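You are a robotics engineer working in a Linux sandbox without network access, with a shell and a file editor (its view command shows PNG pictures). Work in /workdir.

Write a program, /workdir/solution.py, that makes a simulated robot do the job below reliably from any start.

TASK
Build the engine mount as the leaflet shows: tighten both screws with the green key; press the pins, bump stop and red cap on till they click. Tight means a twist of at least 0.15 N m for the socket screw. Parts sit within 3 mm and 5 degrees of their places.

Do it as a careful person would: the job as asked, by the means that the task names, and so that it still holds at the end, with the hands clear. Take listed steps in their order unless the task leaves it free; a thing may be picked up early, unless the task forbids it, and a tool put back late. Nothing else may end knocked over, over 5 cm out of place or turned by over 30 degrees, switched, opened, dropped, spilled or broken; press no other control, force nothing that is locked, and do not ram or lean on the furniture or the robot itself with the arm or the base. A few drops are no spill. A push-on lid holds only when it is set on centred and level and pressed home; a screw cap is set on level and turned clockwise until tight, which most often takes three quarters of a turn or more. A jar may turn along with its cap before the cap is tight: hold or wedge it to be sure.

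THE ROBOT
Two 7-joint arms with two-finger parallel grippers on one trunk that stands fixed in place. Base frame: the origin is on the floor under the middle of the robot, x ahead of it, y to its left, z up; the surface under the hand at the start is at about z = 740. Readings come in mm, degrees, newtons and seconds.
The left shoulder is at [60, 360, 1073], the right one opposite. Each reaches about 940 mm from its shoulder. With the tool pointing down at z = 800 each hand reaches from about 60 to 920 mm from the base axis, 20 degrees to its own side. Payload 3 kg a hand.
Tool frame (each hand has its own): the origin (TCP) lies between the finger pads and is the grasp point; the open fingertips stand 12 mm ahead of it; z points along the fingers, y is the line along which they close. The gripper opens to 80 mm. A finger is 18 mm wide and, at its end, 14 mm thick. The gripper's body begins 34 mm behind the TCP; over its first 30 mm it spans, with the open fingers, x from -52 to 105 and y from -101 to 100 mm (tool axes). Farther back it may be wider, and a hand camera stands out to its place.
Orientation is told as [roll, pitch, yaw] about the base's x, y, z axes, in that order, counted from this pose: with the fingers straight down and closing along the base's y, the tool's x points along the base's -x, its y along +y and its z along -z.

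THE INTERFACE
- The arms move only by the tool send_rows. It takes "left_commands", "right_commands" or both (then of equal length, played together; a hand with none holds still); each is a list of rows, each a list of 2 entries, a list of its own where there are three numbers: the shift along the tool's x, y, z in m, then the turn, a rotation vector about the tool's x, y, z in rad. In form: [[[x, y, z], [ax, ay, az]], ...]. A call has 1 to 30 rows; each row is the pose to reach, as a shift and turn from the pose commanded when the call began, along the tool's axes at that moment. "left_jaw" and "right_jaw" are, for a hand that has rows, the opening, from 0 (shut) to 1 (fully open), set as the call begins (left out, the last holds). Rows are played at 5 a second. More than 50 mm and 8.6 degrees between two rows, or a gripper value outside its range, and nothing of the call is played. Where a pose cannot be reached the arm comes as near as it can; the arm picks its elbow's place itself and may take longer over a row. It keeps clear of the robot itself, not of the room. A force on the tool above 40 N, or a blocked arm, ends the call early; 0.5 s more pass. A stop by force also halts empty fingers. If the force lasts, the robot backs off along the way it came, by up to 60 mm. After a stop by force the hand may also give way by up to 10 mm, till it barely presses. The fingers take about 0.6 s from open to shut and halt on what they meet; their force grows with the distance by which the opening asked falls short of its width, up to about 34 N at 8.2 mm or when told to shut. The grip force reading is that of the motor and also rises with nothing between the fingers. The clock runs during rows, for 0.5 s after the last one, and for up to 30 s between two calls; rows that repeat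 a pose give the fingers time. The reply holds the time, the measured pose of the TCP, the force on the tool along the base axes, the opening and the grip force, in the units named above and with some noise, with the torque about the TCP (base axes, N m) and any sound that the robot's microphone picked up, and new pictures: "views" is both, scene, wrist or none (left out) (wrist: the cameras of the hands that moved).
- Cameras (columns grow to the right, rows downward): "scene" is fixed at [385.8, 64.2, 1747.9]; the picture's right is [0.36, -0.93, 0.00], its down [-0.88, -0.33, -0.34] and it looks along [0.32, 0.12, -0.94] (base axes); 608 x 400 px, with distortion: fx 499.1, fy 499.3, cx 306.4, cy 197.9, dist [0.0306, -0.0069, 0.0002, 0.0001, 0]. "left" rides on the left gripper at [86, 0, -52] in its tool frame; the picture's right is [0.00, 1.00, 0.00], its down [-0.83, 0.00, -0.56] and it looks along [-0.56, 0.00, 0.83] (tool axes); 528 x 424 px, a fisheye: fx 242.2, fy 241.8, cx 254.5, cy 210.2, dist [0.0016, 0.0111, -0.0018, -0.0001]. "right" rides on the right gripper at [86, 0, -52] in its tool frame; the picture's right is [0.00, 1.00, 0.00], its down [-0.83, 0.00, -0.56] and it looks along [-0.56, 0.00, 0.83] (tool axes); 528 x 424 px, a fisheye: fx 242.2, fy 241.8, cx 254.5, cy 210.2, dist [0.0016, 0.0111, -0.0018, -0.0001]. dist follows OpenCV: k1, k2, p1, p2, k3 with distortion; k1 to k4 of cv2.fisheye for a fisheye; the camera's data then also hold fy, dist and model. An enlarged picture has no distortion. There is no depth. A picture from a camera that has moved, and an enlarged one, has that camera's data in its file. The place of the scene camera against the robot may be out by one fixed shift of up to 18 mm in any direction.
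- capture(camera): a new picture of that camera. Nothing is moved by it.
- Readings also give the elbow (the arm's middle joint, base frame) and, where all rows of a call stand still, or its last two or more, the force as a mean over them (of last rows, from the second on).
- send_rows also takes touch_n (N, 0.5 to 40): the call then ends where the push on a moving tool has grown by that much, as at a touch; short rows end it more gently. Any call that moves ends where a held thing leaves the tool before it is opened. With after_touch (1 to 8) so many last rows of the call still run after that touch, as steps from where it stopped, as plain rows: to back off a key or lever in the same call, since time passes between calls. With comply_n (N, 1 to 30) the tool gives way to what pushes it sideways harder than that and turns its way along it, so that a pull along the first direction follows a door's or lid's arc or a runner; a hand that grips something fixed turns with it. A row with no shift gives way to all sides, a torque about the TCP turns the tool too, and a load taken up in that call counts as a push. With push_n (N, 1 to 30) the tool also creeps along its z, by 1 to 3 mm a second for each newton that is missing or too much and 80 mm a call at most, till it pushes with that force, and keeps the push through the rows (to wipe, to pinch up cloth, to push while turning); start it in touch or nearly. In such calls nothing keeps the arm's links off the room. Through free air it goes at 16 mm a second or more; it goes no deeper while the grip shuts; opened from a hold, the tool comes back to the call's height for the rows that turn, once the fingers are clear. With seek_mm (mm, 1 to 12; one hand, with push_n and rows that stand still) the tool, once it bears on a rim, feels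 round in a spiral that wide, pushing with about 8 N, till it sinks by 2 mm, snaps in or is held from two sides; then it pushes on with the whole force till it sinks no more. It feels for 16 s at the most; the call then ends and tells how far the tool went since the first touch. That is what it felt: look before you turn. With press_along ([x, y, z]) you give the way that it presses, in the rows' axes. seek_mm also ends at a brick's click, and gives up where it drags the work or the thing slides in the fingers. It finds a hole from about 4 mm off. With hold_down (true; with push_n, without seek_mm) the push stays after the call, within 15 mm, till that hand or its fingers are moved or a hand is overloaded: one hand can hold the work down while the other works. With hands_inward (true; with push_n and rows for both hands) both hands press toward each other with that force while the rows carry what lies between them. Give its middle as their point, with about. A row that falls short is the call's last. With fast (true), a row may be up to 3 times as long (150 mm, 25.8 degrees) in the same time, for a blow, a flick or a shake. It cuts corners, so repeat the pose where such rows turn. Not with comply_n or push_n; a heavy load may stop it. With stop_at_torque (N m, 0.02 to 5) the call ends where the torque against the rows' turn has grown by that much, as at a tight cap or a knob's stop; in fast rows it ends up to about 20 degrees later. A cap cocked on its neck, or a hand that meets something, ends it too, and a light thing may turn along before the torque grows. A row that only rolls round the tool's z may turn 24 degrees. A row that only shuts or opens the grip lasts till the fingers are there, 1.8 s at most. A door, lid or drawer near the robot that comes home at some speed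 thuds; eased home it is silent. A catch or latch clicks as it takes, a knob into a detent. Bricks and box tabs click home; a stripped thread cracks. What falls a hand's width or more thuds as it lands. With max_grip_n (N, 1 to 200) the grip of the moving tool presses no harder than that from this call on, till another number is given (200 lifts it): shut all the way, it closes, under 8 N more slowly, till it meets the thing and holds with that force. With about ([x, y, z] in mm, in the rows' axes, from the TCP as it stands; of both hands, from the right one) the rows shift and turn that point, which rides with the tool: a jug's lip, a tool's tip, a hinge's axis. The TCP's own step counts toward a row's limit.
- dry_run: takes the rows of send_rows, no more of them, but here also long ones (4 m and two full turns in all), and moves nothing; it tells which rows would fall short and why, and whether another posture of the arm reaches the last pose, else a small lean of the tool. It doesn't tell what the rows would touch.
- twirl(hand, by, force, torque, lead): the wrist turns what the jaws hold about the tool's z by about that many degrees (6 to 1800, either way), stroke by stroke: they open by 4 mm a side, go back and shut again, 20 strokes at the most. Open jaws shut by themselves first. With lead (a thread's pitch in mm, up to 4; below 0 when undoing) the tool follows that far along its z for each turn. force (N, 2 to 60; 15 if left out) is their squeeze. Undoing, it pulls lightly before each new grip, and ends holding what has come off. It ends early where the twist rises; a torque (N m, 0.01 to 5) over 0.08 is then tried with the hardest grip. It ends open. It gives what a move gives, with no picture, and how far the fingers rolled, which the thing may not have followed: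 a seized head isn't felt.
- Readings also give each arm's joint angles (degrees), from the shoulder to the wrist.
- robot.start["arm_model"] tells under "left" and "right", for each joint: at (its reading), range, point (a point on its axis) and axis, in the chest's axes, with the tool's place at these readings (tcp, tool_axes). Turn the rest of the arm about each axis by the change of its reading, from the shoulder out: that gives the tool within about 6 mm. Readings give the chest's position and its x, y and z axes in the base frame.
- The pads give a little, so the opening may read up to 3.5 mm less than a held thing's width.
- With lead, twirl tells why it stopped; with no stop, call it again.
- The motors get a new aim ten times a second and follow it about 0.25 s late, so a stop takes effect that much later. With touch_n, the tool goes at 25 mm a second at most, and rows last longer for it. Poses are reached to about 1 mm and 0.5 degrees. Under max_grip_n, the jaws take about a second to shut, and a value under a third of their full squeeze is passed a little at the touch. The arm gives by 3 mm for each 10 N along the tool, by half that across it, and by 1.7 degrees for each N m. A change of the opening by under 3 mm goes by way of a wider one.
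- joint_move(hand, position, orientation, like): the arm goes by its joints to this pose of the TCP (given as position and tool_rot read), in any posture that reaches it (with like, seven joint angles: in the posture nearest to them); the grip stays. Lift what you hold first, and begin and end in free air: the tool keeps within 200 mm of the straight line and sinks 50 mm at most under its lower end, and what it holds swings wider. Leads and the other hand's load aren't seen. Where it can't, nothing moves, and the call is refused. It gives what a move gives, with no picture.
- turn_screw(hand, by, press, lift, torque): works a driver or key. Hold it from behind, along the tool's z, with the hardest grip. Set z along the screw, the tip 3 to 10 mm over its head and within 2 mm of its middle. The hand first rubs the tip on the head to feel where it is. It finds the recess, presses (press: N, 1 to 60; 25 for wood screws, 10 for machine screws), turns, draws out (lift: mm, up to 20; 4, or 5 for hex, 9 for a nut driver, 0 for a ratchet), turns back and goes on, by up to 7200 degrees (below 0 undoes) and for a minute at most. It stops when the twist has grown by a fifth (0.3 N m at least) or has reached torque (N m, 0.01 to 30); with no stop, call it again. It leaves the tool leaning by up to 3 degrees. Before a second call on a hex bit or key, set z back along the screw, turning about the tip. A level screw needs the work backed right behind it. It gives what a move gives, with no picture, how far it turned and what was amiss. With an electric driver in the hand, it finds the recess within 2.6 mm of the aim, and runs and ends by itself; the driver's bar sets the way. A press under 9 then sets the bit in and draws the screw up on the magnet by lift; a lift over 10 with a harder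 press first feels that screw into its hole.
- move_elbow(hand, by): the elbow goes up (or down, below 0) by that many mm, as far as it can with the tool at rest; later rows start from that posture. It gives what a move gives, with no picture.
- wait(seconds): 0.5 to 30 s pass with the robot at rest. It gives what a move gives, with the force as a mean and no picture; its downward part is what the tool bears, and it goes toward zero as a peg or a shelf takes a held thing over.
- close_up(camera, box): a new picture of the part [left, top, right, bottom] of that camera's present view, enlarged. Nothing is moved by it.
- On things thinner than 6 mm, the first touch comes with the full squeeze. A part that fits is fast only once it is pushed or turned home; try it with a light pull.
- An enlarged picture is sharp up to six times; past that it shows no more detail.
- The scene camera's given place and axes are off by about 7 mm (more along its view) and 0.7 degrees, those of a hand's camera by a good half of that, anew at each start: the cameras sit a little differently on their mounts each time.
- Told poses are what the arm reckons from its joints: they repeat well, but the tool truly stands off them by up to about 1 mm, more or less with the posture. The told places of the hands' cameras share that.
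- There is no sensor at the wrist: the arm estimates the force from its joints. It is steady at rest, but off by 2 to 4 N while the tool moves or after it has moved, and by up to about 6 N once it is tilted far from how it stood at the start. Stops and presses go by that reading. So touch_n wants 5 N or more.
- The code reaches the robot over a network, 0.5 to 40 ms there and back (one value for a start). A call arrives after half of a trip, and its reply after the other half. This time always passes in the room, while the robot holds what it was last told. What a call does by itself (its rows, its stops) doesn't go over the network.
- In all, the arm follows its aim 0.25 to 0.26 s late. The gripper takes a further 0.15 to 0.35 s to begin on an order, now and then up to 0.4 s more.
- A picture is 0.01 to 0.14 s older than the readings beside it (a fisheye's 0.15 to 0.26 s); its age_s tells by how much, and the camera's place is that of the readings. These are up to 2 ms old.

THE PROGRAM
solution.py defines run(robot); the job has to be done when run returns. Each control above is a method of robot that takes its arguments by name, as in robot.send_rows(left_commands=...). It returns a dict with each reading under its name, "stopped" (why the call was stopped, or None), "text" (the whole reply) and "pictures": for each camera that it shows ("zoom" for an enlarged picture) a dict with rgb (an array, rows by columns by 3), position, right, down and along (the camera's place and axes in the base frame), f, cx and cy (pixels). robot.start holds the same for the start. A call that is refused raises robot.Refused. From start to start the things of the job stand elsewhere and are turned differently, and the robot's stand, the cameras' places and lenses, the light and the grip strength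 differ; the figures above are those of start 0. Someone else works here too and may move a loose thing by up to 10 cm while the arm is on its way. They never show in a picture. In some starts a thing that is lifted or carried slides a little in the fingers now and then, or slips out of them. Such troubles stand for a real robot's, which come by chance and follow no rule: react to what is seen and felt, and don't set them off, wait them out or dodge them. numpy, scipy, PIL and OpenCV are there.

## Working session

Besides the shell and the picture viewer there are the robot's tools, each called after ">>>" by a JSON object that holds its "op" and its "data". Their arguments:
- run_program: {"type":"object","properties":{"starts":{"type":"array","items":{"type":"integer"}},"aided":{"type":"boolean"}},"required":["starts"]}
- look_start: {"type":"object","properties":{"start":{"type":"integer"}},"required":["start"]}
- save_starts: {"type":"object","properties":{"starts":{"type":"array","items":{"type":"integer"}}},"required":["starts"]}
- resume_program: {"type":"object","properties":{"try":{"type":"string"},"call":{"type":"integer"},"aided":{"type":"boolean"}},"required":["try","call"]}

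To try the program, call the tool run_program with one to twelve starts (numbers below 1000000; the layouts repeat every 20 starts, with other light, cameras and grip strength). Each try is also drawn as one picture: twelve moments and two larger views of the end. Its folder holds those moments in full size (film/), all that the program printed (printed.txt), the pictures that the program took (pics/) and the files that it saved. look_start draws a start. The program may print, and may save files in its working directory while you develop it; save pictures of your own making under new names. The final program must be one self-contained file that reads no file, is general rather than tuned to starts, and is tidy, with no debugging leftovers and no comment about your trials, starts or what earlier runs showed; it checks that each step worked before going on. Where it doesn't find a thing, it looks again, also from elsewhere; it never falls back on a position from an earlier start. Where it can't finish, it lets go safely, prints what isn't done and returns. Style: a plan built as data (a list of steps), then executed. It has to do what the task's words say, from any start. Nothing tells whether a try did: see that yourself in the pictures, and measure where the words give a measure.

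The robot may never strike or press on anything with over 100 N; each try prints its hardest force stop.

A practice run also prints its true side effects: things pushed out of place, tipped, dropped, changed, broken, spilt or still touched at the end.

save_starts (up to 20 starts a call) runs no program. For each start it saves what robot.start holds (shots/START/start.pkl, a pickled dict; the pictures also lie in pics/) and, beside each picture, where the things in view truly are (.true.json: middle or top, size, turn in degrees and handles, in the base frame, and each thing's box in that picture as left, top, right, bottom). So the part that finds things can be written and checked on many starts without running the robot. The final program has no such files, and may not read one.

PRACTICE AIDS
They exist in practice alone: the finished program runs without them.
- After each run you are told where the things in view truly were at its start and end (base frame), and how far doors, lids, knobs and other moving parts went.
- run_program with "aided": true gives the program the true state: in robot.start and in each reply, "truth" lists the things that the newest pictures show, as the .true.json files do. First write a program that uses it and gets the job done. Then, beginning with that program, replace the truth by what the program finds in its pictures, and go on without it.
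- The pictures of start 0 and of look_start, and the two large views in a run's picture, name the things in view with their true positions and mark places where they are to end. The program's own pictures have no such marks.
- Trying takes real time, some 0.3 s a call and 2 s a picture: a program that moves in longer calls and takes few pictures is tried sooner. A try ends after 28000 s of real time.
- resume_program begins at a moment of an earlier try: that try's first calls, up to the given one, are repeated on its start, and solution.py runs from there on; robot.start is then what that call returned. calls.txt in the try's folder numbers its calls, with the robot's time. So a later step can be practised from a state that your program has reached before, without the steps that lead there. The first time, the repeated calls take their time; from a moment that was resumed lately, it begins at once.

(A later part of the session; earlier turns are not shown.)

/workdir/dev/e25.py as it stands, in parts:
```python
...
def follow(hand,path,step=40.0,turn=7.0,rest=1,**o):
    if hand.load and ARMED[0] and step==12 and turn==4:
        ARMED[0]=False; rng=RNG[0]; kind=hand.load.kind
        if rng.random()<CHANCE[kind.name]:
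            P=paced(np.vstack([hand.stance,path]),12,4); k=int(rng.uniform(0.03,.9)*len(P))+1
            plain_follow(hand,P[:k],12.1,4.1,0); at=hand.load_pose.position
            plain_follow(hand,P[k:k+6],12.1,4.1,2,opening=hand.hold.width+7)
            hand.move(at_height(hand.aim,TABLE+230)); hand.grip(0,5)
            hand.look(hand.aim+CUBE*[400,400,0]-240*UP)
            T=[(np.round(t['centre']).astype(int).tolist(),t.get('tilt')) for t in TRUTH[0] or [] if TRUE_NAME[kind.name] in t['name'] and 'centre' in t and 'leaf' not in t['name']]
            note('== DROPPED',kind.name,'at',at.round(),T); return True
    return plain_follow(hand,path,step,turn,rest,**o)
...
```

>>> {"op": "run_program", "data": {"starts": [71,72,73,74,75,76,77,78,82,85], "aided": true}}

```text
start 71: the program ran to its end; ended at 4696 s after 2127 calls; force stops 0; side effects: none; picture: runs/040_start71/film.png
truly, at the start (base frame, mm): rubber ring middle [852.0, 265.0, 745.0], turned 157.0 degrees; rubber ring middle [671.0, 250.0, 745.0], turned -41.0 degrees; rubber ring middle [757.0, 204.0, 745.0], turned 179.0 degrees; rubber ring middle [601.0, 332.0, 745.0], turned -8.0 degrees; mount bush middle [594.0, 125.0, 756.0], turned 88.0 degrees; mount bush middle [606.0, 252.0, 756.0], turned -55.0 degrees; cast mount arm middle [658.0, 14.0, 756.0], turned 68.0 degrees; ribbed top plate middle [643.0, -210.0, 748.0], turned -78.0 degrees; socket screw middle [714.0, -191.0, 754.0], turned -90.0 degrees; socket screw middle [714.0, -235.0, 754.0], turned -90.0 degrees; locating pin middle [714.0, -279.0, 761.0], turned -90.0 degrees; locating pin middle [762.0, -235.0, 761.0], turned -90.0 degrees; orange bump stop middle [762.0, -191.0, 761.0], turned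 -90.0 degrees; red thread cap middle [855.0, 166.0, 750.0], turned 26.0 degrees; green t-handle key middle [858.0, -230.0, 792.0], turned -90.0 degrees; mount foot middle [818.0, -10.0, 782.0], turned -90.0 degrees
truly, at the end (base frame, mm): 
fit the lower ring 2: the ring is no longer where it was
fit the screw 2: no screw is in sight
fit the screw 2: no screw is in sight
fit the screw 2: no screw is in sight
fit the screw 2: no screw is in sight
fit the screw 2: no screw is in sight
FAILED 11 fit the screw 2

start 72: the program ran to its end; ended at 4803 s after 2267 calls; force stops 0; side effects: none; picture: runs/040_start72/film.png
truly, at the start (base frame, mm): rubber ring middle [579.0, 140.0, 745.0], turned -18.0 degrees; rubber ring middle [659.0, 84.0, 745.0], turned -107.0 degrees; rubber ring middle [723.0, 242.0, 745.0], turned 177.0 degrees; rubber ring middle [758.0, 332.0, 745.0], turned -36.0 degrees; mount bush middle [799.0, 224.0, 756.0], turned 0.0 degrees; mount bush middle [723.0, 109.0, 756.0], turned -164.0 degrees; cast mount arm middle [671.0, -33.0, 756.0], turned 2.0 degrees; ribbed top plate middle [601.0, -250.0, 748.0], turned 84.0 degrees; socket screw middle [714.0, -191.0, 754.0], turned -90.0 degrees; socket screw middle [714.0, -235.0, 754.0], turned -90.0 degrees; locating pin middle [714.0, -279.0, 761.0], turned -90.0 degrees; locating pin middle [762.0, -235.0, 761.0], turned -90.0 degrees; orange bump stop middle [762.0, -191.0, 761.0], turned -90.0 degrees; red thread cap middle [914.0, 204.0, 750.0], turned -65.0 degrees; green t-handle key middle [858.0, -230.0, 792.0], turned -90.0 degrees; green plug middle [770.0, 433.0, 763.0], turned 90.0 degrees
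truly, at the end (base frame, mm): rubber ring middle [818.0, -55.0, 765.0], turned -138.0 degrees; rubber ring middle [818.0, 35.0, 765.0], turned -158.0 degrees; rubber ring middle [818.0, 35.0, 807.0], turned -124.0 degrees; rubber ring middle [818.0, -55.0, 807.0], turned -97.0 degrees; mount bush middle [818.0, -55.0, 786.0], turned -80.0 degrees; mount bush middle [818.0, 35.0, 786.0], turned 146.0 degrees; cast mount arm middle [793.0, -10.0, 786.0], turned -90.0 degrees; ribbed top plate middle [818.0, -10.0, 821.0], turned -91.0 degrees; socket screw middle [723.0, 113.0, 746.0], turned 89.0 degrees; socket screw middle [818.0, 35.0, 822.0], turned 161.0 degrees; locating pin middle [714.0, -279.0, 761.0], turned -90.0 degrees; locating pin middle [762.0, -235.0, 761.0], turned -90.0 degrees; orange bump stop middle [762.0, -191.0, 761.0], turned -90.0 degrees; red thread cap middle [914.0, 204.0, 750.0], turned -65.0 degrees; green plug middle [770.0, 433.0, 763.0], turned 90.0 degrees; green plug middle [770.0, 487.0, 763.0], turned 90.0 degrees
fit the upper ring 2: the ring is no longer where it was
fit the screw 1: the fingers missed the screw
fit the screw 1: the fingers missed the screw
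fit the screw 2: no screw is in sight
fit the screw 2: no screw is in sight
fit the screw 2: no screw is in sight
fit the screw 2: no screw is in sight
fit the screw 2: no screw is in sight
FAILED 11 fit the screw 2

start 73: the program ran to its end; ended at 1718 s after 891 calls; force stops 0; side effects: none; picture: runs/040_start73/film.png
truly, at the start (base frame, mm): rubber ring middle [597.0, 101.0, 745.0], turned -140.0 degrees; rubber ring middle [651.0, 264.0, 745.0], turned -10.0 degrees; rubber ring middle [892.0, 94.0, 745.0], turned -12.0 degrees; rubber ring middle [770.0, 80.0, 745.0], turned 170.0 degrees; mount bush middle [707.0, 188.0, 756.0], turned -105.0 degrees; mount bush middle [812.0, 245.0, 756.0], turned -117.0 degrees; cast mount arm middle [638.0, -87.0, 756.0], turned -139.0 degrees; ribbed top plate middle [612.0, -384.0, 748.0], turned -60.0 degrees; socket screw middle [714.0, -291.0, 754.0], turned -90.0 degrees; socket screw middle [714.0, -335.0, 754.0], turned -90.0 degrees; locating pin middle [714.0, -379.0, 761.0], turned -90.0 degrees; locating pin middle [762.0, -335.0, 761.0], turned -90.0 degrees; orange bump stop middle [762.0, -291.0, 761.0], turned -90.0 degrees; red thread cap middle [722.0, 54.0, 750.0], turned -90.0 degrees; green plug middle [770.0, 333.0, 763.0], turned 90.0 degrees; green t-handle key middle [858.0, -330.0, 792.0], turned -90.0 degrees
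truly, at the end (base frame, mm): rubber ring middle [818.0, -155.0, 765.0], turned 64.0 degrees; rubber ring middle [818.0, -155.0, 808.0], turned 105.0 degrees; rubber ring middle [819.0, -65.0, 808.0], turned -11.0 degrees; rubber ring middle [819.0, -65.0, 765.0], turned 126.0 degrees; mount bush middle [819.0, -65.0, 786.0], turned -176.0 degrees; mount bush middle [818.0, -155.0, 786.0], turned 43.0 degrees; cast mount arm middle [794.0, -110.0, 786.0], turned -90.0 degrees; ribbed top plate middle [819.0, -111.0, 821.0], turned -90.0 degrees; socket screw middle [818.0, -65.0, 822.0], turned 41.0 degrees; socket screw middle [818.0, -155.0, 822.0], turned 79.0 degrees; locating pin middle [766.0, -157.0, 787.0], turned -61.0 degrees; locating pin middle [766.0, -61.0, 786.0], turned 19.0 degrees; orange bump stop middle [766.0, -94.0, 787.0], turned 92.0 degrees; red thread cap middle [765.0, -128.0, 792.0], turned 178.0 degrees; red plug middle [770.0, 443.0, 763.0], turned 90.0 degrees; red plug middle [770.0, 497.0, 763.0], turned 90.0 degrees

start 74: the program ran to its end; ended at 1950 s after 854 calls; force stops 0; side effects: em bush on the floor; picture: runs/040_start74/film.png
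truly, at the start (base frame, mm): rubber ring middle [735.0, 195.0, 745.0], turned -62.0 degrees; rubber ring middle [913.0, 201.0, 745.0], turned 57.0 degrees; rubber ring middle [733.0, 123.0, 745.0], turned 6.0 degrees; rubber ring middle [825.0, 153.0, 745.0], turned 177.0 degrees; mount bush middle [732.0, 5.0, 756.0], turned 83.0 degrees; mount bush middle [672.0, 55.0, 756.0], turned 10.0 degrees; cast mount arm middle [706.0, -97.0, 756.0], turned 162.0 degrees; ribbed top plate middle [721.0, -453.0, 748.0], turned -145.0 degrees; socket screw middle [764.0, -241.0, 754.0], turned -90.0 degrees; socket screw middle [764.0, -285.0, 754.0], turned -90.0 degrees; locating pin middle [764.0, -329.0, 761.0], turned -90.0 degrees; locating pin middle [812.0, -285.0, 761.0], turned -90.0 degrees; orange bump stop middle [812.0, -241.0, 761.0], turned -90.0 degrees; red thread cap middle [718.0, -224.0, 750.0], turned 162.0 degrees; green t-handle key middle [908.0, -280.0, 792.0], turned -90.0 degrees
truly, at the end (base frame, mm): rubber ring middle [868.0, -105.0, 765.0], turned -42.0 degrees; rubber ring middle [913.0, 201.0, 745.0], turned 57.0 degrees; rubber ring middle [867.0, -15.0, 765.0], turned -65.0 degrees; rubber ring middle [825.0, 153.0, 745.0], turned 177.0 degrees; mount bush middle [180.0, 636.0, 14.0], turned 145.0 degrees; mount bush middle [868.0, -15.0, 786.0], turned -64.0 degrees; cast mount arm middle [707.0, -103.0, 756.0], turned 164.0 degrees; ribbed top plate middle [721.0, -453.0, 748.0], turned -145.0 degrees; socket screw middle [764.0, -241.0, 754.0], turned -90.0 degrees; socket screw middle [764.0, -285.0, 754.0], turned -90.0 degrees; locating pin middle [764.0, -329.0, 761.0], turned -90.0 degrees; locating pin middle [812.0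, -285.0, 761.0], turned -90.0 degrees; orange bump stop middle [812.0, -241.0, 761.0], turned -90.0 degrees; red thread cap middle [718.0, -224.0, 750.0], turned 162.0 degrees; green plug middle [820.0, 437.0, 763.0], turned 90.0 degrees; red plug middle [820.0, 493.0, 763.0], turned 90.0 degrees
fit the bush 1: the bush is no longer where it was
fit the bush 2: the bush is no longer where it was
fit the bush 2: no bush is in sight
fit the bush 2: the fingers missed the bush
fit the bush 2: the bush is no longer where it was
fit the bush 2: the bush is no longer where it was
FAILED 4 fit the bush 2

start 75: the program ran to its end; ended at 2412 s after 1208 calls; force stops 0; side effects: none; picture: runs/040_start75/film.png
truly, at the start (base frame, mm): rubber ring middle [598.0, 244.0, 745.0], turned 45.0 degrees; rubber ring middle [728.0, 184.0, 745.0], turned -94.0 degrees; rubber ring middle [706.0, 305.0, 745.0], turned 122.0 degrees; rubber ring middle [659.0, 120.0, 745.0], turned 56.0 degrees; mount bush middle [837.0, 223.0, 756.0], turned 101.0 degrees; mount bush middle [834.0, 151.0, 756.0], turned -70.0 degrees; cast mount arm middle [669.0, -20.0, 756.0], turned -127.0 degrees; ribbed top plate middle [822.0, -365.0, 748.0], turned 19.0 degrees; socket screw middle [714.0, -191.0, 754.0], turned -90.0 degrees; socket screw middle [714.0, -235.0, 754.0], turned -90.0 degrees; locating pin middle [714.0, -279.0, 761.0], turned -90.0 degrees; locating pin middle [762.0, -235.0, 761.0], turned -90.0 degrees; orange bump stop middle [762.0, -191.0, 761.0], turned -90.0 degrees; red thread cap middle [589.0, -171.0, 750.0], turned 168.0 degrees; green plug middle [770.0, 433.0, 763.0], turned 90.0 degrees; green t-handle key middle [858.0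, -230.0, 792.0], turned -90.0 degrees
truly, at the end (base frame, mm): rubber ring middle [819.0, -55.0, 808.0], turned -35.0 degrees; rubber ring middle [819.0, 35.0, 765.0], turned -155.0 degrees; rubber ring middle [819.0, 35.0, 808.0], turned -22.0 degrees; rubber ring middle [819.0, -55.0, 765.0], turned -64.0 degrees; mount bush middle [819.0, -55.0, 786.0], turned 32.0 degrees; mount bush middle [819.0, 35.0, 786.0], turned -115.0 degrees; cast mount arm middle [794.0, -9.0, 786.0], turned -90.0 degrees; ribbed top plate middle [819.0, -9.0, 821.0], turned 90.0 degrees; socket screw middle [818.0, 35.0, 822.0], turned 102.0 degrees; socket screw middle [819.0, -55.0, 822.0], turned 94.0 degrees; locating pin middle [766.0, -57.0, 787.0], turned -13.0 degrees; locating pin middle [766.0, 38.0, 786.0], turned -59.0 degrees; orange bump stop middle [766.0, 7.0, 788.0], turned 9.0 degrees; red thread cap middle [766.0, -28.0, 792.0], turned -92.0 degrees; green plug middle [770.0, 433.0, 763.0], turned 90.0 degrees; green plug middle [770.0, 487.0, 763.0], turned 90.0 degrees
fit the cast arm: the fingers missed the cast arm
fit the plate: the fingers met something beside the plate

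start 76: the program ran to its end; ended at 4094 s after 1868 calls; force stops 0; side effects: none; picture: runs/040_start76/film.png
truly, at the start (base frame, mm): rubber ring middle [723.0, 207.0, 745.0], turned 143.0 degrees; rubber ring middle [915.0, 171.0, 745.0], turned -43.0 degrees; rubber ring middle [754.0, 56.0, 745.0], turned -119.0 degrees; rubber ring middle [622.0, 85.0, 745.0], turned 145.0 degrees; mount bush middle [742.0, -94.0, 756.0], turned -21.0 degrees; mount bush middle [692.0, 133.0, 756.0], turned -29.0 degrees; cast mount arm middle [630.0, -116.0, 756.0], turned -10.0 degrees; ribbed top plate middle [619.0, -371.0, 748.0], turned -153.0 degrees; socket screw middle [714.0, -291.0, 754.0], turned -90.0 degrees; socket screw middle [714.0, -335.0, 754.0], turned -90.0 degrees; locating pin middle [714.0, -379.0, 761.0], turned -90.0 degrees; locating pin middle [762.0, -335.0, 761.0], turned -90.0 degrees; orange bump stop middle [762.0, -291.0, 761.0], turned -90.0 degrees; red thread cap middle [634.0, 15.0, 750.0], turned -167.0 degrees; green plug middle [770.0, 333.0, 763.0], turned 90.0 degrees; green plug middle [770.0, 387.0, 763.0], turned 90.0 degrees
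truly, at the end (base frame, mm): rubber ring middle [818.0, -155.0, 807.0], turned -55.0 degrees; rubber ring middle [819.0, -65.0, 807.0], turned -33.0 degrees; rubber ring middle [818.0, -65.0, 765.0], turned -128.0 degrees; rubber ring middle [818.0, -155.0, 765.0], turned -25.0 degrees; mount bush middle [819.0, -65.0, 786.0], turned -10.0 degrees; mount bush middle [818.0, -155.0, 786.0], turned -79.0 degrees; cast mount arm middle [794.0, -110.0, 786.0], turned -90.0 degrees; ribbed top plate middle [818.0, -110.0, 821.0], turned 90.0 degrees; socket screw middle [819.0, -65.0, 822.0], turned -3.0 degrees; socket screw middle [819.0, -155.0, 822.0], turned 0.0 degrees; locating pin middle [714.0, -379.0, 761.0], turned -90.0 degrees; locating pin middle [762.0, -335.0, 761.0], turned -90.0 degrees; orange bump stop middle [762.0, -291.0, 761.0], turned -90.0 degrees; red thread cap middle [634.0, 15.0, 750.0], turned -167.0 degrees; red plug middle [770.0, 443.0, 763.0], turned 90.0 degrees; red plug middle [770.0, 497.0, 763.0], turned 90.0 degrees
key 1: the key was stopped on its way down
key 1: the key is not in sight
key 1: the key is not in sight
key 1: the key is not in sight
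key 1: the key is not in sight
FAILED 12 key 1

start 77: the program ran to its end; ended at 4967 s after 2207 calls; force stops 0; side effects: none; picture: runs/040_start77/film.png
truly, at the start (base frame, mm): rubber ring middle [926.0, 260.0, 745.0], turned -67.0 degrees; rubber ring middle [625.0, 219.0, 745.0], turned 12.0 degrees; rubber ring middle [828.0, 158.0, 745.0], turned 86.0 degrees; rubber ring middle [807.0, 66.0, 745.0], turned -136.0 degrees; mount bush middle [611.0, 120.0, 756.0], turned 178.0 degrees; mount bush middle [729.0, 45.0, 756.0], turned 11.0 degrees; cast mount arm middle [658.0, -80.0, 756.0], turned -90.0 degrees; ribbed top plate middle [615.0, -236.0, 748.0], turned -64.0 degrees; socket screw middle [714.0, -291.0, 754.0], turned -90.0 degrees; socket screw middle [714.0, -335.0, 754.0], turned -90.0 degrees; locating pin middle [714.0, -379.0, 761.0], turned -90.0 degrees; locating pin middle [762.0, -335.0, 761.0], turned -90.0 degrees; orange bump stop middle [762.0, -291.0, 761.0], turned -90.0 degrees; red thread cap middle [840.0, -491.0, 750.0], turned 59.0 degrees; green plug middle [770.0, 333.0, 763.0], turned 90.0 degrees; green plug middle [770.0, 387.0, 763.0], turned 90.0 degrees
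truly, at the end (base frame, mm): rubber ring middle [819.0, -65.0, 807.0], turned -66.0 degrees; rubber ring middle [819.0, -155.0, 807.0], turned 77.0 degrees; rubber ring middle [818.0, -155.0, 765.0], turned -115.0 degrees; rubber ring middle [818.0, -65.0, 765.0], turned -76.0 degrees; mount bush middle [818.0, -155.0, 786.0], turned -1.0 degrees; mount bush middle [819.0, -65.0, 786.0], turned 60.0 degrees; cast mount arm middle [794.0, -110.0, 786.0], turned -90.0 degrees; ribbed top plate middle [818.0, -110.0, 821.0], turned -90.0 degrees; socket screw middle [818.0, -65.0, 822.0], turned 72.0 degrees; socket screw middle [818.0, -155.0, 822.0], turned 60.0 degrees; locating pin middle [714.0, -379.0, 761.0], turned -90.0 degrees; locating pin middle [762.0, -335.0, 761.0], turned -90.0 degrees; orange bump stop middle [762.0, -291.0, 761.0], turned -90.0 degrees; red thread cap middle [840.0, -491.0, 750.0], turned 59.0 degrees; red plug middle [770.0, 443.0, 763.0], turned 90.0 degrees; red plug middle [770.0, 497.0, 763.0], turned 90.0 degrees
fit the plate: the plate doesn't go down
fit the plate: the plate doesn't go down
fit the plate: the plate doesn't go down
fit the plate: the plate doesn't show on its seat
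key 1: the key is no longer where it was
key 1: the key is not in sight
key 1: the key is not in sight
key 1: the key is not in sight
key 1: the key is not in sight
FAILED 12 key 1

start 78: the program ran to its end; ended at 1240 s after 550 calls; force stops 0; side effects: none; picture: runs/040_start78/film.png
truly, at the start (base frame, mm): rubber ring middle [680.0, 338.0, 745.0], turned 61.0 degrees; rubber ring middle [782.0, 169.0, 745.0], turned -154.0 degrees; rubber ring middle [784.0, 260.0, 745.0], turned 111.0 degrees; rubber ring middle [629.0, 232.0, 745.0], turned -32.0 degrees; mount bush middle [814.0, 389.0, 756.0], turned 118.0 degrees; mount bush middle [880.0, 324.0, 756.0], turned 110.0 degrees; cast mount arm middle [659.0, 56.0, 756.0], turned -87.0 degrees; ribbed top plate middle [832.0, -394.0, 748.0], turned -168.0 degrees; socket screw middle [714.0, -191.0, 754.0], turned -90.0 degrees; socket screw middle [714.0, -235.0, 754.0], turned -90.0 degrees; locating pin middle [714.0, -279.0, 761.0], turned -90.0 degrees; locating pin middle [762.0, -235.0, 761.0], turned -90.0 degrees; orange bump stop middle [762.0, -191.0, 761.0], turned -90.0 degrees; red thread cap middle [706.0, -58.0, 750.0], turned 11.0 degrees; green t-handle key middle [858.0, -230.0, 792.0], turned -90.0 degrees; mount foot middle [818.0, -10.0, 782.0], turned -90.0 degrees
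truly, at the end (base frame, mm): rubber ring middle [680.0, 338.0, 745.0], turned 61.0 degrees; rubber ring middle [818.0, 36.0, 765.0], turned 158.0 degrees; rubber ring middle [817.0, -55.0, 765.0], turned 49.0 degrees; rubber ring middle [629.0, 232.0, 745.0], turned -32.0 degrees; mount bush middle [818.0, -55.0, 786.0], turned 19.0 degrees; mount bush middle [818.0, 35.0, 786.0], turned 86.0 degrees; cast mount arm middle [787.0, -10.0, 794.0], turned -90.0 degrees; ribbed top plate middle [832.0, -394.0, 748.0], turned -168.0 degrees; socket screw middle [714.0, -191.0, 754.0], turned -90.0 degrees; socket screw middle [714.0, -235.0, 754.0], turned -90.0 degrees; locating pin middle [714.0, -279.0, 761.0], turned -90.0 degrees; locating pin middle [762.0, -235.0, 761.0], turned -90.0 degrees; orange bump stop middle [762.0, -191.0, 761.0], turned -90.0 degrees; red thread cap middle [706.0, -58.0, 750.0], turned 11.0 degrees; green plug middle [770.0, 433.0, 763.0], turned 90.0 degrees; green plug middle [770.0, 487.0, 763.0], turned 90.0 degrees
fit the cast arm: the fingers met something beside the cast arm
fit the cast arm: the fingers met something beside the cast arm
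fit the cast arm: the fingers met something beside the cast arm
fit the cast arm: the fingers missed the cast arm
fit the cast arm: the fingers met something beside the cast arm
FAILED 6 fit the cast arm

start 82: the program ran to its end; ended at 3138 s after 1421 calls; force stops 0; side effects: none; picture: runs/040_start82/film.png
truly, at the start (base frame, mm): rubber ring middle [733.0, -119.0, 745.0], turned -80.0 degrees; rubber ring middle [729.0, 18.0, 745.0], turned 64.0 degrees; rubber ring middle [635.0, 195.0, 745.0], turned 79.0 degrees; rubber ring middle [662.0, 120.0, 745.0], turned -23.0 degrees; mount bush middle [767.0, 94.0, 756.0], turned -23.0 degrees; mount bush middle [821.0, 84.0, 756.0], turned -60.0 degrees; cast mount arm middle [624.0, -91.0, 756.0], turned 177.0 degrees; ribbed top plate middle [684.0, -268.0, 748.0], turned -176.0 degrees; socket screw middle [714.0, -341.0, 754.0], turned -90.0 degrees; socket screw middle [714.0, -385.0, 754.0], turned -90.0 degrees; locating pin middle [714.0, -429.0, 761.0], turned -90.0 degrees; locating pin middle [762.0, -385.0, 761.0], turned -90.0 degrees; orange bump stop middle [762.0, -341.0, 761.0], turned -90.0 degrees; red thread cap middle [809.0, -550.0, 750.0], turned -139.0 degrees; green plug middle [770.0, 283.0, 763.0], turned 90.0 degrees; green plug middle [770.0, 337.0, 763.0], turned 90.0 degrees
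truly, at the end (base frame, mm): rubber ring middle [819.0, -115.0, 765.0], turned 90.0 degrees; rubber ring middle [819.0, -205.0, 765.0], turned -116.0 degrees; rubber ring middle [819.0, -205.0, 808.0], turned 9.0 degrees; rubber ring middle [819.0, -115.0, 808.0], turned 167.0 degrees; mount bush middle [819.0, -205.0, 786.0], turned 48.0 degrees; mount bush middle [819.0, -115.0, 786.0], turned -141.0 degrees; cast mount arm middle [794.0, -160.0, 786.0], turned -90.0 degrees; ribbed top plate middle [819.0, -160.0, 821.0], turned 90.0 degrees; socket screw middle [819.0, -115.0, 822.0], turned -74.0 degrees; socket screw middle [818.0, -205.0, 822.0], turned -82.0 degrees; locating pin middle [766.0, -112.0, 786.0], turned -40.0 degrees; locating pin middle [632.0, -152.0, 747.0], turned 93.0 degrees; orange bump stop middle [762.0, -341.0, 761.0], turned -90.0 degrees; red thread cap middle [809.0, -550.0, 750.0], turned -139.0 degrees; red plug middle [770.0, 447.0, 763.0], turned 90.0 degrees; red plug middle [770.0, 393.0, 763.0], turned 90.0 degrees
press on the pin 1: the hands find no way to take the fallen pin
press on the pin 1: the hands find no way to take the fallen pin
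press on the pin 2: no pin is in sight
press on the pin 2: the pin is no longer where it was
press on the pin 2: the hands find no way to take the fallen pin
press on the pin 2: no pin is in sight
press on the pin 2: the pin is no longer where it was
press on the pin 2: no pin is in sight
FAILED 16 press on the pin 2

start 85: the program ran to its end; ended at 2001 s after 1041 calls; force stops 0; side effects: none; picture: runs/040_start85/film.png
truly, at the start (base frame, mm): rubber ring middle [720.0, 195.0, 745.0], turned 171.0 degrees; rubber ring middle [645.0, 180.0, 745.0], turned 96.0 degrees; rubber ring middle [731.0, 82.0, 745.0], turned 154.0 degrees; rubber ring middle [810.0, 145.0, 745.0], turned 119.0 degrees; mount bush middle [809.0, 72.0, 756.0], turned 157.0 degrees; mount bush middle [665.0, 123.0, 756.0], turned 174.0 degrees; cast mount arm middle [666.0, -85.0, 756.0], turned 57.0 degrees; ribbed top plate middle [616.0, -266.0, 748.0], turned 129.0 degrees; socket screw middle [714.0, -291.0, 754.0], turned -90.0 degrees; socket screw middle [714.0, -335.0, 754.0], turned -90.0 degrees; locating pin middle [714.0, -379.0, 761.0], turned -90.0 degrees; locating pin middle [762.0, -335.0, 761.0], turned -90.0 degrees; orange bump stop middle [762.0, -291.0, 761.0], turned -90.0 degrees; red thread cap middle [900.0, -328.0, 750.0], turned -91.0 degrees; green t-handle key middle [858.0, -330.0, 792.0], turned -90.0 degrees; green plug middle [770.0, 333.0, 763.0], turned 90.0 degrees
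truly, at the end (base frame, mm): rubber ring middle [818.0, -155.0, 765.0], turned -96.0 degrees; rubber ring middle [818.0, -155.0, 807.0], turned 46.0 degrees; rubber ring middle [818.0, -65.0, 765.0], turned 143.0 degrees; rubber ring middle [818.0, -65.0, 807.0], turned 45.0 degrees; mount bush middle [818.0, -65.0, 786.0], turned 107.0 degrees; mount bush middle [818.0, -155.0, 786.0], turned 154.0 degrees; cast mount arm middle [794.0, -109.0, 786.0], turned -90.0 degrees; ribbed top plate middle [818.0, -110.0, 821.0], turned -90.0 degrees; socket screw middle [818.0, -65.0, 822.0], turned -171.0 degrees; socket screw middle [818.0, -155.0, 822.0], turned -161.0 degrees; locating pin middle [714.0, -379.0, 761.0], turned -90.0 degrees; locating pin middle [762.0, -335.0, 761.0], turned -90.0 degrees; orange bump stop middle [762.0, -291.0, 761.0], turned -90.0 degrees; red thread cap middle [900.0, -328.0, 750.0], turned -91.0 degrees; red plug middle [770.0, 443.0, 763.0], turned 90.0 degrees; red plug middle [770.0, 497.0, 763.0], turned 90.0 degrees
fit the upper ring 1: the ring is no longer where it was
key 1: the hands find no way to take the fallen key
key 1: the hands find no way to take the fallen key
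key 1: the hands find no way to take the fallen key
key 1: the hands find no way to take the fallen key
key 1: the hands find no way to take the fallen key
FAILED 12 key 1
```

```bash
cd /workdir; for s in 71 72 73 74 75 76 77 78 82 85; do echo "-- $s $(grep -a '== STEP' runs/040_start$s/log.txt | tail -1 | awk '{print $(NF-2),$(NF-1),$NF}') $(stat -c %y runs/040_start$s/log.txt | cut -c12-19)"; grep -a -E "DROPPED|STOP .*left the|FAILED|turnover" runs/040_start$s/log.txt | sed -E 's/stopped in row.*/REAL/; s/turnover ([a-z ]+) ([0-9.]+) .*/turn \2/; s/== DROPPED //' | python3 -c "
import sys,re
out=[]
for l in sys.stdin:
    l=re.sub(r'^\[\d+\] ','',l.strip())
    m=re.match(r'(\D+) at \[(.*?)\] (.*)',l)
    if m:
        import numpy as np
        at=np.array(m[2].split(),float); T=eval(m[3]); T.sort(key=lambda t:np.linalg.norm(np.array(t[0])-at))
        T=[t for t in T if t[1] and t[1]>8]+T
        l='\n  %s %s -> %s'%(m[1],at.astype(int).tolist(),T[:1])
    out.append(l)
print(' | '.join(out).lstrip('\n'))"; done
```

```text
-- 71 cpu 133 08:25:01 12:00:31
  ring [779, 108, 808] -> [([813, 81, 765], 176)] | turn 0.75 | 
  screw [697, -169, 802] -> [([693, -119, 750], 180)] | turn 0.87 | turn 0.87 | turn 0.87 | turn 0.87 | turn 0.87 | turn 0.87 | turn 0.87 | turn 0.87 | turn 0.87 | turn 0.87 | turn 0.87 | turn 0.87 | turn 0.87 | turn 0.87 | turn 0.87 | turn 0.87 | turn 0.87 | turn 0.87 | turn 0.87 | turn 0.87 | turn 0.87 | turn 0.87 | turn 0.87 | turn 0.87 | turn 0.87 | turn 0.87 | turn 0.87 | turn 0.87 | turn 0.87 | turn 0.87 | FAILED
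-- 72 cpu 978 09:10:02 11:17:19
  ring [765, 88, 816] -> [([692, 17, 745], 180)] | STOP REAL | STOP REAL | turn 0.36 | turn 0.63 | turn 0.49 | turn 0.44 | turn 0.44 | turn 0.50 | turn 0.87 | turn 0.87 | turn 0.87 | turn 0.87 | 
  screw [730, 175, 785] -> [([748, 151, 746], 89)] | turn 0.86 | turn 0.87 | turn 0.87 | turn 0.87 | turn 0.87 | turn 0.87 | turn 0.87 | turn 0.87 | turn 0.87 | turn 0.87 | turn 0.87 | turn 0.87 | turn 0.87 | turn 0.87 | turn 0.87 | turn 0.87 | turn 0.87 | turn 0.87 | turn 0.87 | turn 0.87 | turn 0.87 | turn 0.87 | turn 0.87 | turn 0.87 | FAILED
-- 73 cpu 244 08:40:59 08:41:02
  plate [703, -265, 795] -> [([693, -244, 748], 0)] | 
  screw [707, -262, 802] -> [([707, -260, 750], 0)] | turn 0.81 | 
  bump stop [724, -214, 800] -> [([723, -212, 755], 0)] | turn 0.84 | 
  cap [723, -31, 804] -> [([715, -37, 748], 90)] | turn 0.64 | STOP REAL
-- 74 cpu 293 08:31:20 09:03:17
  bush [613, -84, 798] -> [([180, 636, 14], 90)] | turn 0.14 | STOP REAL | turn 0.50 | turn 0.12 | turn 0.06 | turn 0.18 | STOP REAL | FAILED
-- 75 cpu 524 09:02:07 09:02:11
  cast arm [762, -17, 830] -> [([739, -21, 766], 13)] | turn 0.88 | turn 0.35 | 
  ring [733, 136, 790] -> [([739, 131, 745], 0)] | 
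  plate [703, -267, 798] -> [([690, -259, 765], 15)] | turn 0.88 | turn 0.41 | 
  screw [600, 57, 801] -> [([602, 56, 750], 0)] | turn 0.81 | 
  key [753, -100, 791] -> [([667, 47, 749], 90)] | turn 0.75 | turn 0.12 | 
  bump stop [718, -94, 816] -> [([719, -92, 755], 0)] | turn 0.84
-- 76 cpu 143 08:26:07 10:22:56
  ring [717, 49, 790] -> [([714, 33, 745], 0)] | 
  plate [706, -275, 801] -> [([698, -270, 767], 16)] | turn 0.92 | 
  key [855, -278, 790] -> [([846, -245, 758], 89)] | turn 0.40 | turn 0.58 | turn 0.61 | turn 0.79 | turn 0.69 | turn 0.79 | turn 0.80 | turn 0.80 | turn 0.69 | turn 0.66 | turn 0.69 | turn 0.66 | turn 0.69 | turn 0.66 | turn 0.69 | turn 0.66 | turn 0.69 | turn 0.66 | turn 0.69 | turn 0.66 | turn 0.69 | turn 0.66 | turn 0.69 | turn 0.66 | turn 0.69 | FAILED
-- 77 cpu 215 08:52:34 10:37:58
  plate [742, -163, 822] -> [([730, -165, 748], 0)] | turn 0.90 | 
  key [854, -286, 790] -> [([915, -248, 787], 153)] | turn 0.42 | turn 0.18 | turn 0.80 | turn 0.80 | turn 0.69 | turn 0.67 | turn 0.69 | turn 0.66 | turn 0.69 | turn 0.67 | turn 0.69 | turn 0.67 | turn 0.69 | turn 0.67 | turn 0.69 | turn 0.67 | turn 0.69 | turn 0.66 | turn 0.69 | turn 0.66 | turn 0.69 | turn 0.67 | turn 0.69 | turn 0.66 | turn 0.69 | FAILED
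-- 78 cpu 54 08:15:33 08:37:36
  cast arm [794, -6, 838] -> [([787, -10, 794], 42)] | turn 0.43 | turn 0.63 | turn 0.62 | turn 0.61 | turn 0.28 | FAILED
-- 82 cpu 821 09:08:48 09:32:13
  cast arm [737, -144, 805] -> [([729, -148, 763], 8)] | turn 0.53 | STOP REAL | 
  pin [721, -321, 802] -> [([697, -278, 747], 90)] | turn 0 | turn 0 | turn 0.86 | turn 0.86 | turn 0.86 | turn 0.87 | STOP REAL | turn 0.87 | turn 0 | turn 0.87 | FAILED
-- 85 cpu 227 08:35:26 08:50:39
  ring [595, -47, 790] -> [([597, -48, 745], 0)] | 
  plate [645, -254, 791] -> [([652, -246, 757], 9)] | turn 0.93 | 
  screw [704, -169, 802] -> [([716, -160, 750], 0)] | turn 0.81 | 
  screw [703, -246, 802] -> [([705, -242, 750], 0)] | turn 0.81 | 
  key [854, -309, 798] -> [([889, -155, 788], 180)] | turn 0 | turn 0 | turn 0 | turn 0 | turn 0 | FAILED
```

```bash
cd /workdir && wc -l src/*.py && cat build.sh && cat dev/lg.sh && ls runs | tail -15
```

```text
   193 src/10_geometry.py
   287 src/20_pictures.py
   276 src/30_shapes.py
   230 src/40_hand.py
   190 src/45_plan.py
   133 src/50_survey.py
   146 src/55_fallen.py
   841 src/60_job.py
  2296 total
#!/bin/bash
# build.sh [experiment.py] : core -> dev/core.py ; with an experiment, solution.py = core + experiment
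cd /workdir; cat src/[0-9]*.py > dev/core.py
if [ -n "$1" ]; then cat dev/core.py dev/devtools.py "$@" > solution.py; else cp dev/core.py solution.py; fi
python3 -m py_compile solution.py && wc -l solution.py
#!/bin/bash
# lg.sh run pattern : compact log
grep -v -e "clutter" -e "gripped" /workdir/runs/$1/log.txt | sed -e 's/ q=\[[^]]*\]//; s/ M=\[[^]]*\]//; s/stopped in row.*//; s/  */ /g; s/\[ /[/g; s/ \]/]/g' | cut -c1-${2:-170}
039_start77
039_start78
039_start79
039_start82
039_start85
040_start71
040_start72
040_start73
040_start74
040_start75
040_start76
040_start77
040_start78
040_start82
040_start85
```

```bash
cd /workdir && cat src/55_fallen.py
```

```text
# ---------------------------------------------------------------- things that have fallen

def edge_maps(pictures, things):
    """For each picture, the steepness of its edges over each cell, and which cells it sees past the movable things."""
    blocks = [block for thing in things if thing.kind.grips for block in thing.blocks(4)]
    behind = (CELLS + (CELLS - picture.position) * [1, 1, 0] * 12 / (picture.position[2] - TABLE - 12) for picture in pictures)
    seen = np.array([picture.sees(points, blocks) for picture, points in zip(pictures, behind)])
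    return seen * [picture.sample(picture.project(CELLS + 12 * UP), picture.steepness) for picture in pictures], seen


def new_spots(kind, before, after, holes, fitted):
    """The places, likeliest for this kind first, with edges that are new but for emptied holes and fitted parts."""
    growth = after[0] - 1.3 * ndimage.maximum_filter(before[0], (1, 3, 3)) - 0.04
    novelty = np.clip(growth, 0, 0.15).sum(0) / np.maximum(after[1].sum(0), 1.5)
    for gap in [np.linalg.norm((CELLS - hole)[..., :2], axis=-1) for hole in holes] + [part.clearance(CELLS) for part in fitted]:
        novelty[gap < 8] = 0
    novelty[np.min([np.linalg.norm((CELLS - shoulder)[..., :2], axis=-1) for shoulder in SHOULDER.values()], axis=0) > 930] = 0
    novelty = ndimage.gaussian_filter(novelty, (3 + kind.size / 5) / CELL)
    while novelty.max() > 0.01:
        spot = CELLS[np.unravel_index(novelty.argmax(), novelty.shape)]
        yield spot + 10 * UP
        novelty[np.linalg.norm(CELLS - spot, axis=-1) < 18 + kind.size] = 0


def resting(kind, point, yaw, tilt):
    """The pose of a thing that rests on the table with its waist over a point, tilted toward a bearing."""
    pose = Pose(point, spin(yaw) @ turned([0, tilt, 0])).at(-kind.waist * UP)
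    return Pose(pose.position + (TABLE - Thing(kind, pose).lowest()) * UP, pose.axes)


def may_be_waist(kind, picture, places):
    """Whether a picture allows the waist of a thing to be at these places: the key's handle has to show green."""
    return (picture.shows("green", places[None])[0] > 0.5) & picture.covers(picture.project(places)) | (kind is not KEY)


def guess_fallen(kind, outlines, point, others):
    """Rough poses, about its waist, of a thing near this point, for each way to rest and each sector of bearings."""
    shape, step = placed(kind.shape, Pose(-kind.waist * UP)), 1.2 + kind.size / 50

    def best(views, poses, shifts):
        places = poses[0].position + shifts
        room = np.min([other.clearance(places * [1, 1, other.kind is not kind]) for other in others], axis=0)
        shifts = shifts[(room >= min(room.max(), 0)) & may_be_waist(kind, views[0].picture, places)]
        return search(shape, views, poses, shifts, step) if len(shifts) else None

    for tilt in kind.rests:
        span = 360 if tilt % 180 else max(kind.period, 1)
        for sector, lift in itertools.product(range(0, span, 30), (2, 16, 44)):
            poses = [resting(kind, point, yaw, tilt).at(kind.waist * UP) for yaw in range(sector, min(sector + 30, span), 5)]
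            floor = poses[0].position[2]
            pose = best(outlines[:1], poses, grid([12 + kind.size] * 2 + [0], step) + lift * UP)
            if pose:
                ray = outlines[0].picture.position - pose.position
                rises = np.arange(max(floor - pose.position[2] - 1, -16), 20, step)[:, None, None] * ray / ray[2]
                yield best(outlines, [pose], (grid([step, step, 0], step) + rises).reshape(-1, 3)) or pose


def settled(thing, others):
    """A thing that shows almost on the table, or on the top of another, set right on it."""
    gaps = [other.pose.position[2] + body.top - thing.lowest() for other in others for body in other.kind.bodies
            if body.distance(other.pose.inward(thing.pose.position)) < 5]
    gap = next((gap for gap in [TABLE - thing.lowest(), *gaps] if -1.5 < gap < 3.5), 0)
    return Thing(thing.kind, Pose(thing.pose.position + gap * UP, thing.pose.axes))


def fit_fallen(kind, pictures, point, others):
    """A thing that has come to rest somehow near this point, clear of others, and how well it shows (0 to 1).

    The first picture is from overhead.
    """
    shape, step = placed(kind.shape, Pose(-kind.waist * UP)), 1.2 + kind.size / 50
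    outlines, fits = [Outlines(picture, point) for picture in pictures], [(0, 0, None)]

    def score(pose, tolerance):
        return np.mean([outline.scores(shape, pose, np.zeros((1, 3)), tolerance) for outline in outlines])

    for pose in sorted(guess_fallen(kind, outlines, point, others), key=lambda pose: -score(pose, step))[:10]:
        for lean, spacing, tolerance in ((24, 8, step), (8, 4, step / 2), (3, 1.5, 0.5)):
            leans = [pose.changed(np.array([0, 0, 0, *turn])) for turn in grid([lean, lean, 0], spacing)]
            pose = search(shape, outlines, leans, grid([2 * tolerance, 2 * tolerance, 3 * tolerance], tolerance), tolerance)
        pose, _ = refine(shape, pictures, pose, [2, 2, 2, 4, 4, 4 * (kind.period > 0)], step / 2)
        share = 0.7 * score(pose, 0.5) + 0.3 * np.mean([agreement(shape, picture, pose) for picture in pictures])
        length = sum(len(shape(pose.inward(picture.position))) for picture in pictures)
        thing = Thing(kind, pose.at(-kind.waist * UP))
        if thing.lowest() > TABLE - 3.5 and sum(may_be_waist(kind, picture, pose.position[None]) for picture in pictures) > 1:
            fits.append(((share - 0.3) * np.sqrt(length), share, settled(thing, others)))
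    _, share, thing = max(fits, key=lambda fit: fit[0])
    return thing, share


def as_it_lies(thing):
    """A fallen thing as an upright one of a kind of its own, with its origin under its waist and its top toward x."""
    kind, pose, usual = thing.kind, thing.pose, min(thing.kind.grips, key=lambda grip: grip.width)
    top, waist = pose.axes[:, 2], pose.outward(kind.waist * UP)
    yaw = bearing(pose.spun(usual.turn).axes[:, 1]) - 90 if kind.period else bearing(top)
    yaw += 180 * (kind is KEY and abs(wrap(yaw - bearing(top))) > 90)
    pitch = np.degrees(np.arctan2(top @ spin(yaw)[:, 0], top[2]))
    pitch = 90 * round(pitch / 90) if abs(wrap(pitch, 90)) < 6 else pitch
    depth = min(waist[2] - thing.lowest(), 8)
    frame, period = Pose(waist - depth * UP, spin(yaw)), 360 if kind.period or pitch % 180 else 0
    ways = {(grip.width, (grip.turn - usual.turn + turn) % 360) for grip in kind.grips if grip.place == (0, 0)
            for turn in (0, 180)[:1 + (period > 0)]}
    grips = [Grip(width, tip, turn, 0.03 * tip + 0.002 * width, leans=range(-35, 55, 5)) for width, turn in sorted(ways) for tip in (1.5, 3, depth - 2, depth) if tip > 1]
    corners = frame.inward([*thing.frame(0), *pose.outward(4 * CUBE - kind.peg * UP)])
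    low, high = corners.min(0), corners.max(0)
    body = Body(high[2], (high - low)[:2] / 2, centre=(high + low)[:2] / 2, low=low[2])
    squared = Pose(depth * UP, turned([0, pitch, 0])).at(-kind.waist * UP).spun(-usual.turn)
    return Thing(Kind(kind.name, placed(kind.shape, frame.relative(pose)), [body], period, tuple(grips), inner=squared), frame)


def rough_grips(fallen):
    """Grips from any side, good enough to move a fallen thing."""
    outline, step = fallen.kind.shape(np.array([1.0, 0, 5000]))[:, :3], 22 if fallen.kind.radius > 40 else 5
    for turn, aside in itertools.product(range(0, fallen.kind.period, 15), (0, -step, step)):
        along, across, _ = (outline @ spin(turn)).T
        across = across[np.abs(along - aside) < 10.5]
        if len(across) > 10 and np.ptp(across) < 70:
            width, place = np.ptp(across), spin(turn)[:2, :2] @ [aside, (across.min() + across.max()) / 2]
            drawback = 0.3 + 0.004 * abs(wrap(turn, 90)) + 0.05 * (aside != 0)
            yield Grip(width, 1.5, turn, drawback, tuple(place), (-15, 0, 15, 30), max(width - 5, 5))


def regarded(held, kind, other):
    """The pose of a held thing of a fallen kind, as one of another kind."""
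    held = held.carrying(kind.inner)
    return held.carrying(other.inner.inverse()) if other.inner else held


def best_turnover(bench, fallen, picks, goal):
    """The best transfer by which a fallen thing, taken in one of these stances, comes to stand or lie like the goal."""
    best, askew = Transfer(0), 0.15 if len(goal.kind.rests) > 1 or goal.kind.inner else 0.45
    for pick in sorted(picks, key=lambda pick: pick.grip.drawback - pick.worth):
        tool = Pose(pick.grip.tcp(fallen.pose, pick.heading, pick.lean), tool_axes(pick.heading, pick.lean))
        held = regarded(tool.relative(Pose(fallen.pose.position, spin(pick.heading - pick.grip.turn))), fallen.kind, goal.kind)
        lean = upright_lean(held)
        for short in range(0, 19 if goal.kind.inner else 7, 2) if abs(held.axes[1, 2]) < askew and -50 < lean < 60 else ():
            merit = 1 - pick.grip.drawback - 0.03 * short - 0.001 * abs(lean - 10)
            if pick.worth * merit > best.worth:
                raised = Thing(goal.kind, goal.pose.at(short * UP))
                headings, worths = ways_to_set(bench, pick.side, raised, held, pick.grip.width, 180)
                place = replace(pick, lean=lean, heading=headings[worths.argmax()], worth=worths.max())
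                transfer = Transfer(min(pick.worth, place.worth) * merit, fallen, goal, pick, place, short)
                best = max(best, transfer, key=lambda transfer: transfer.worth)
    return best
```

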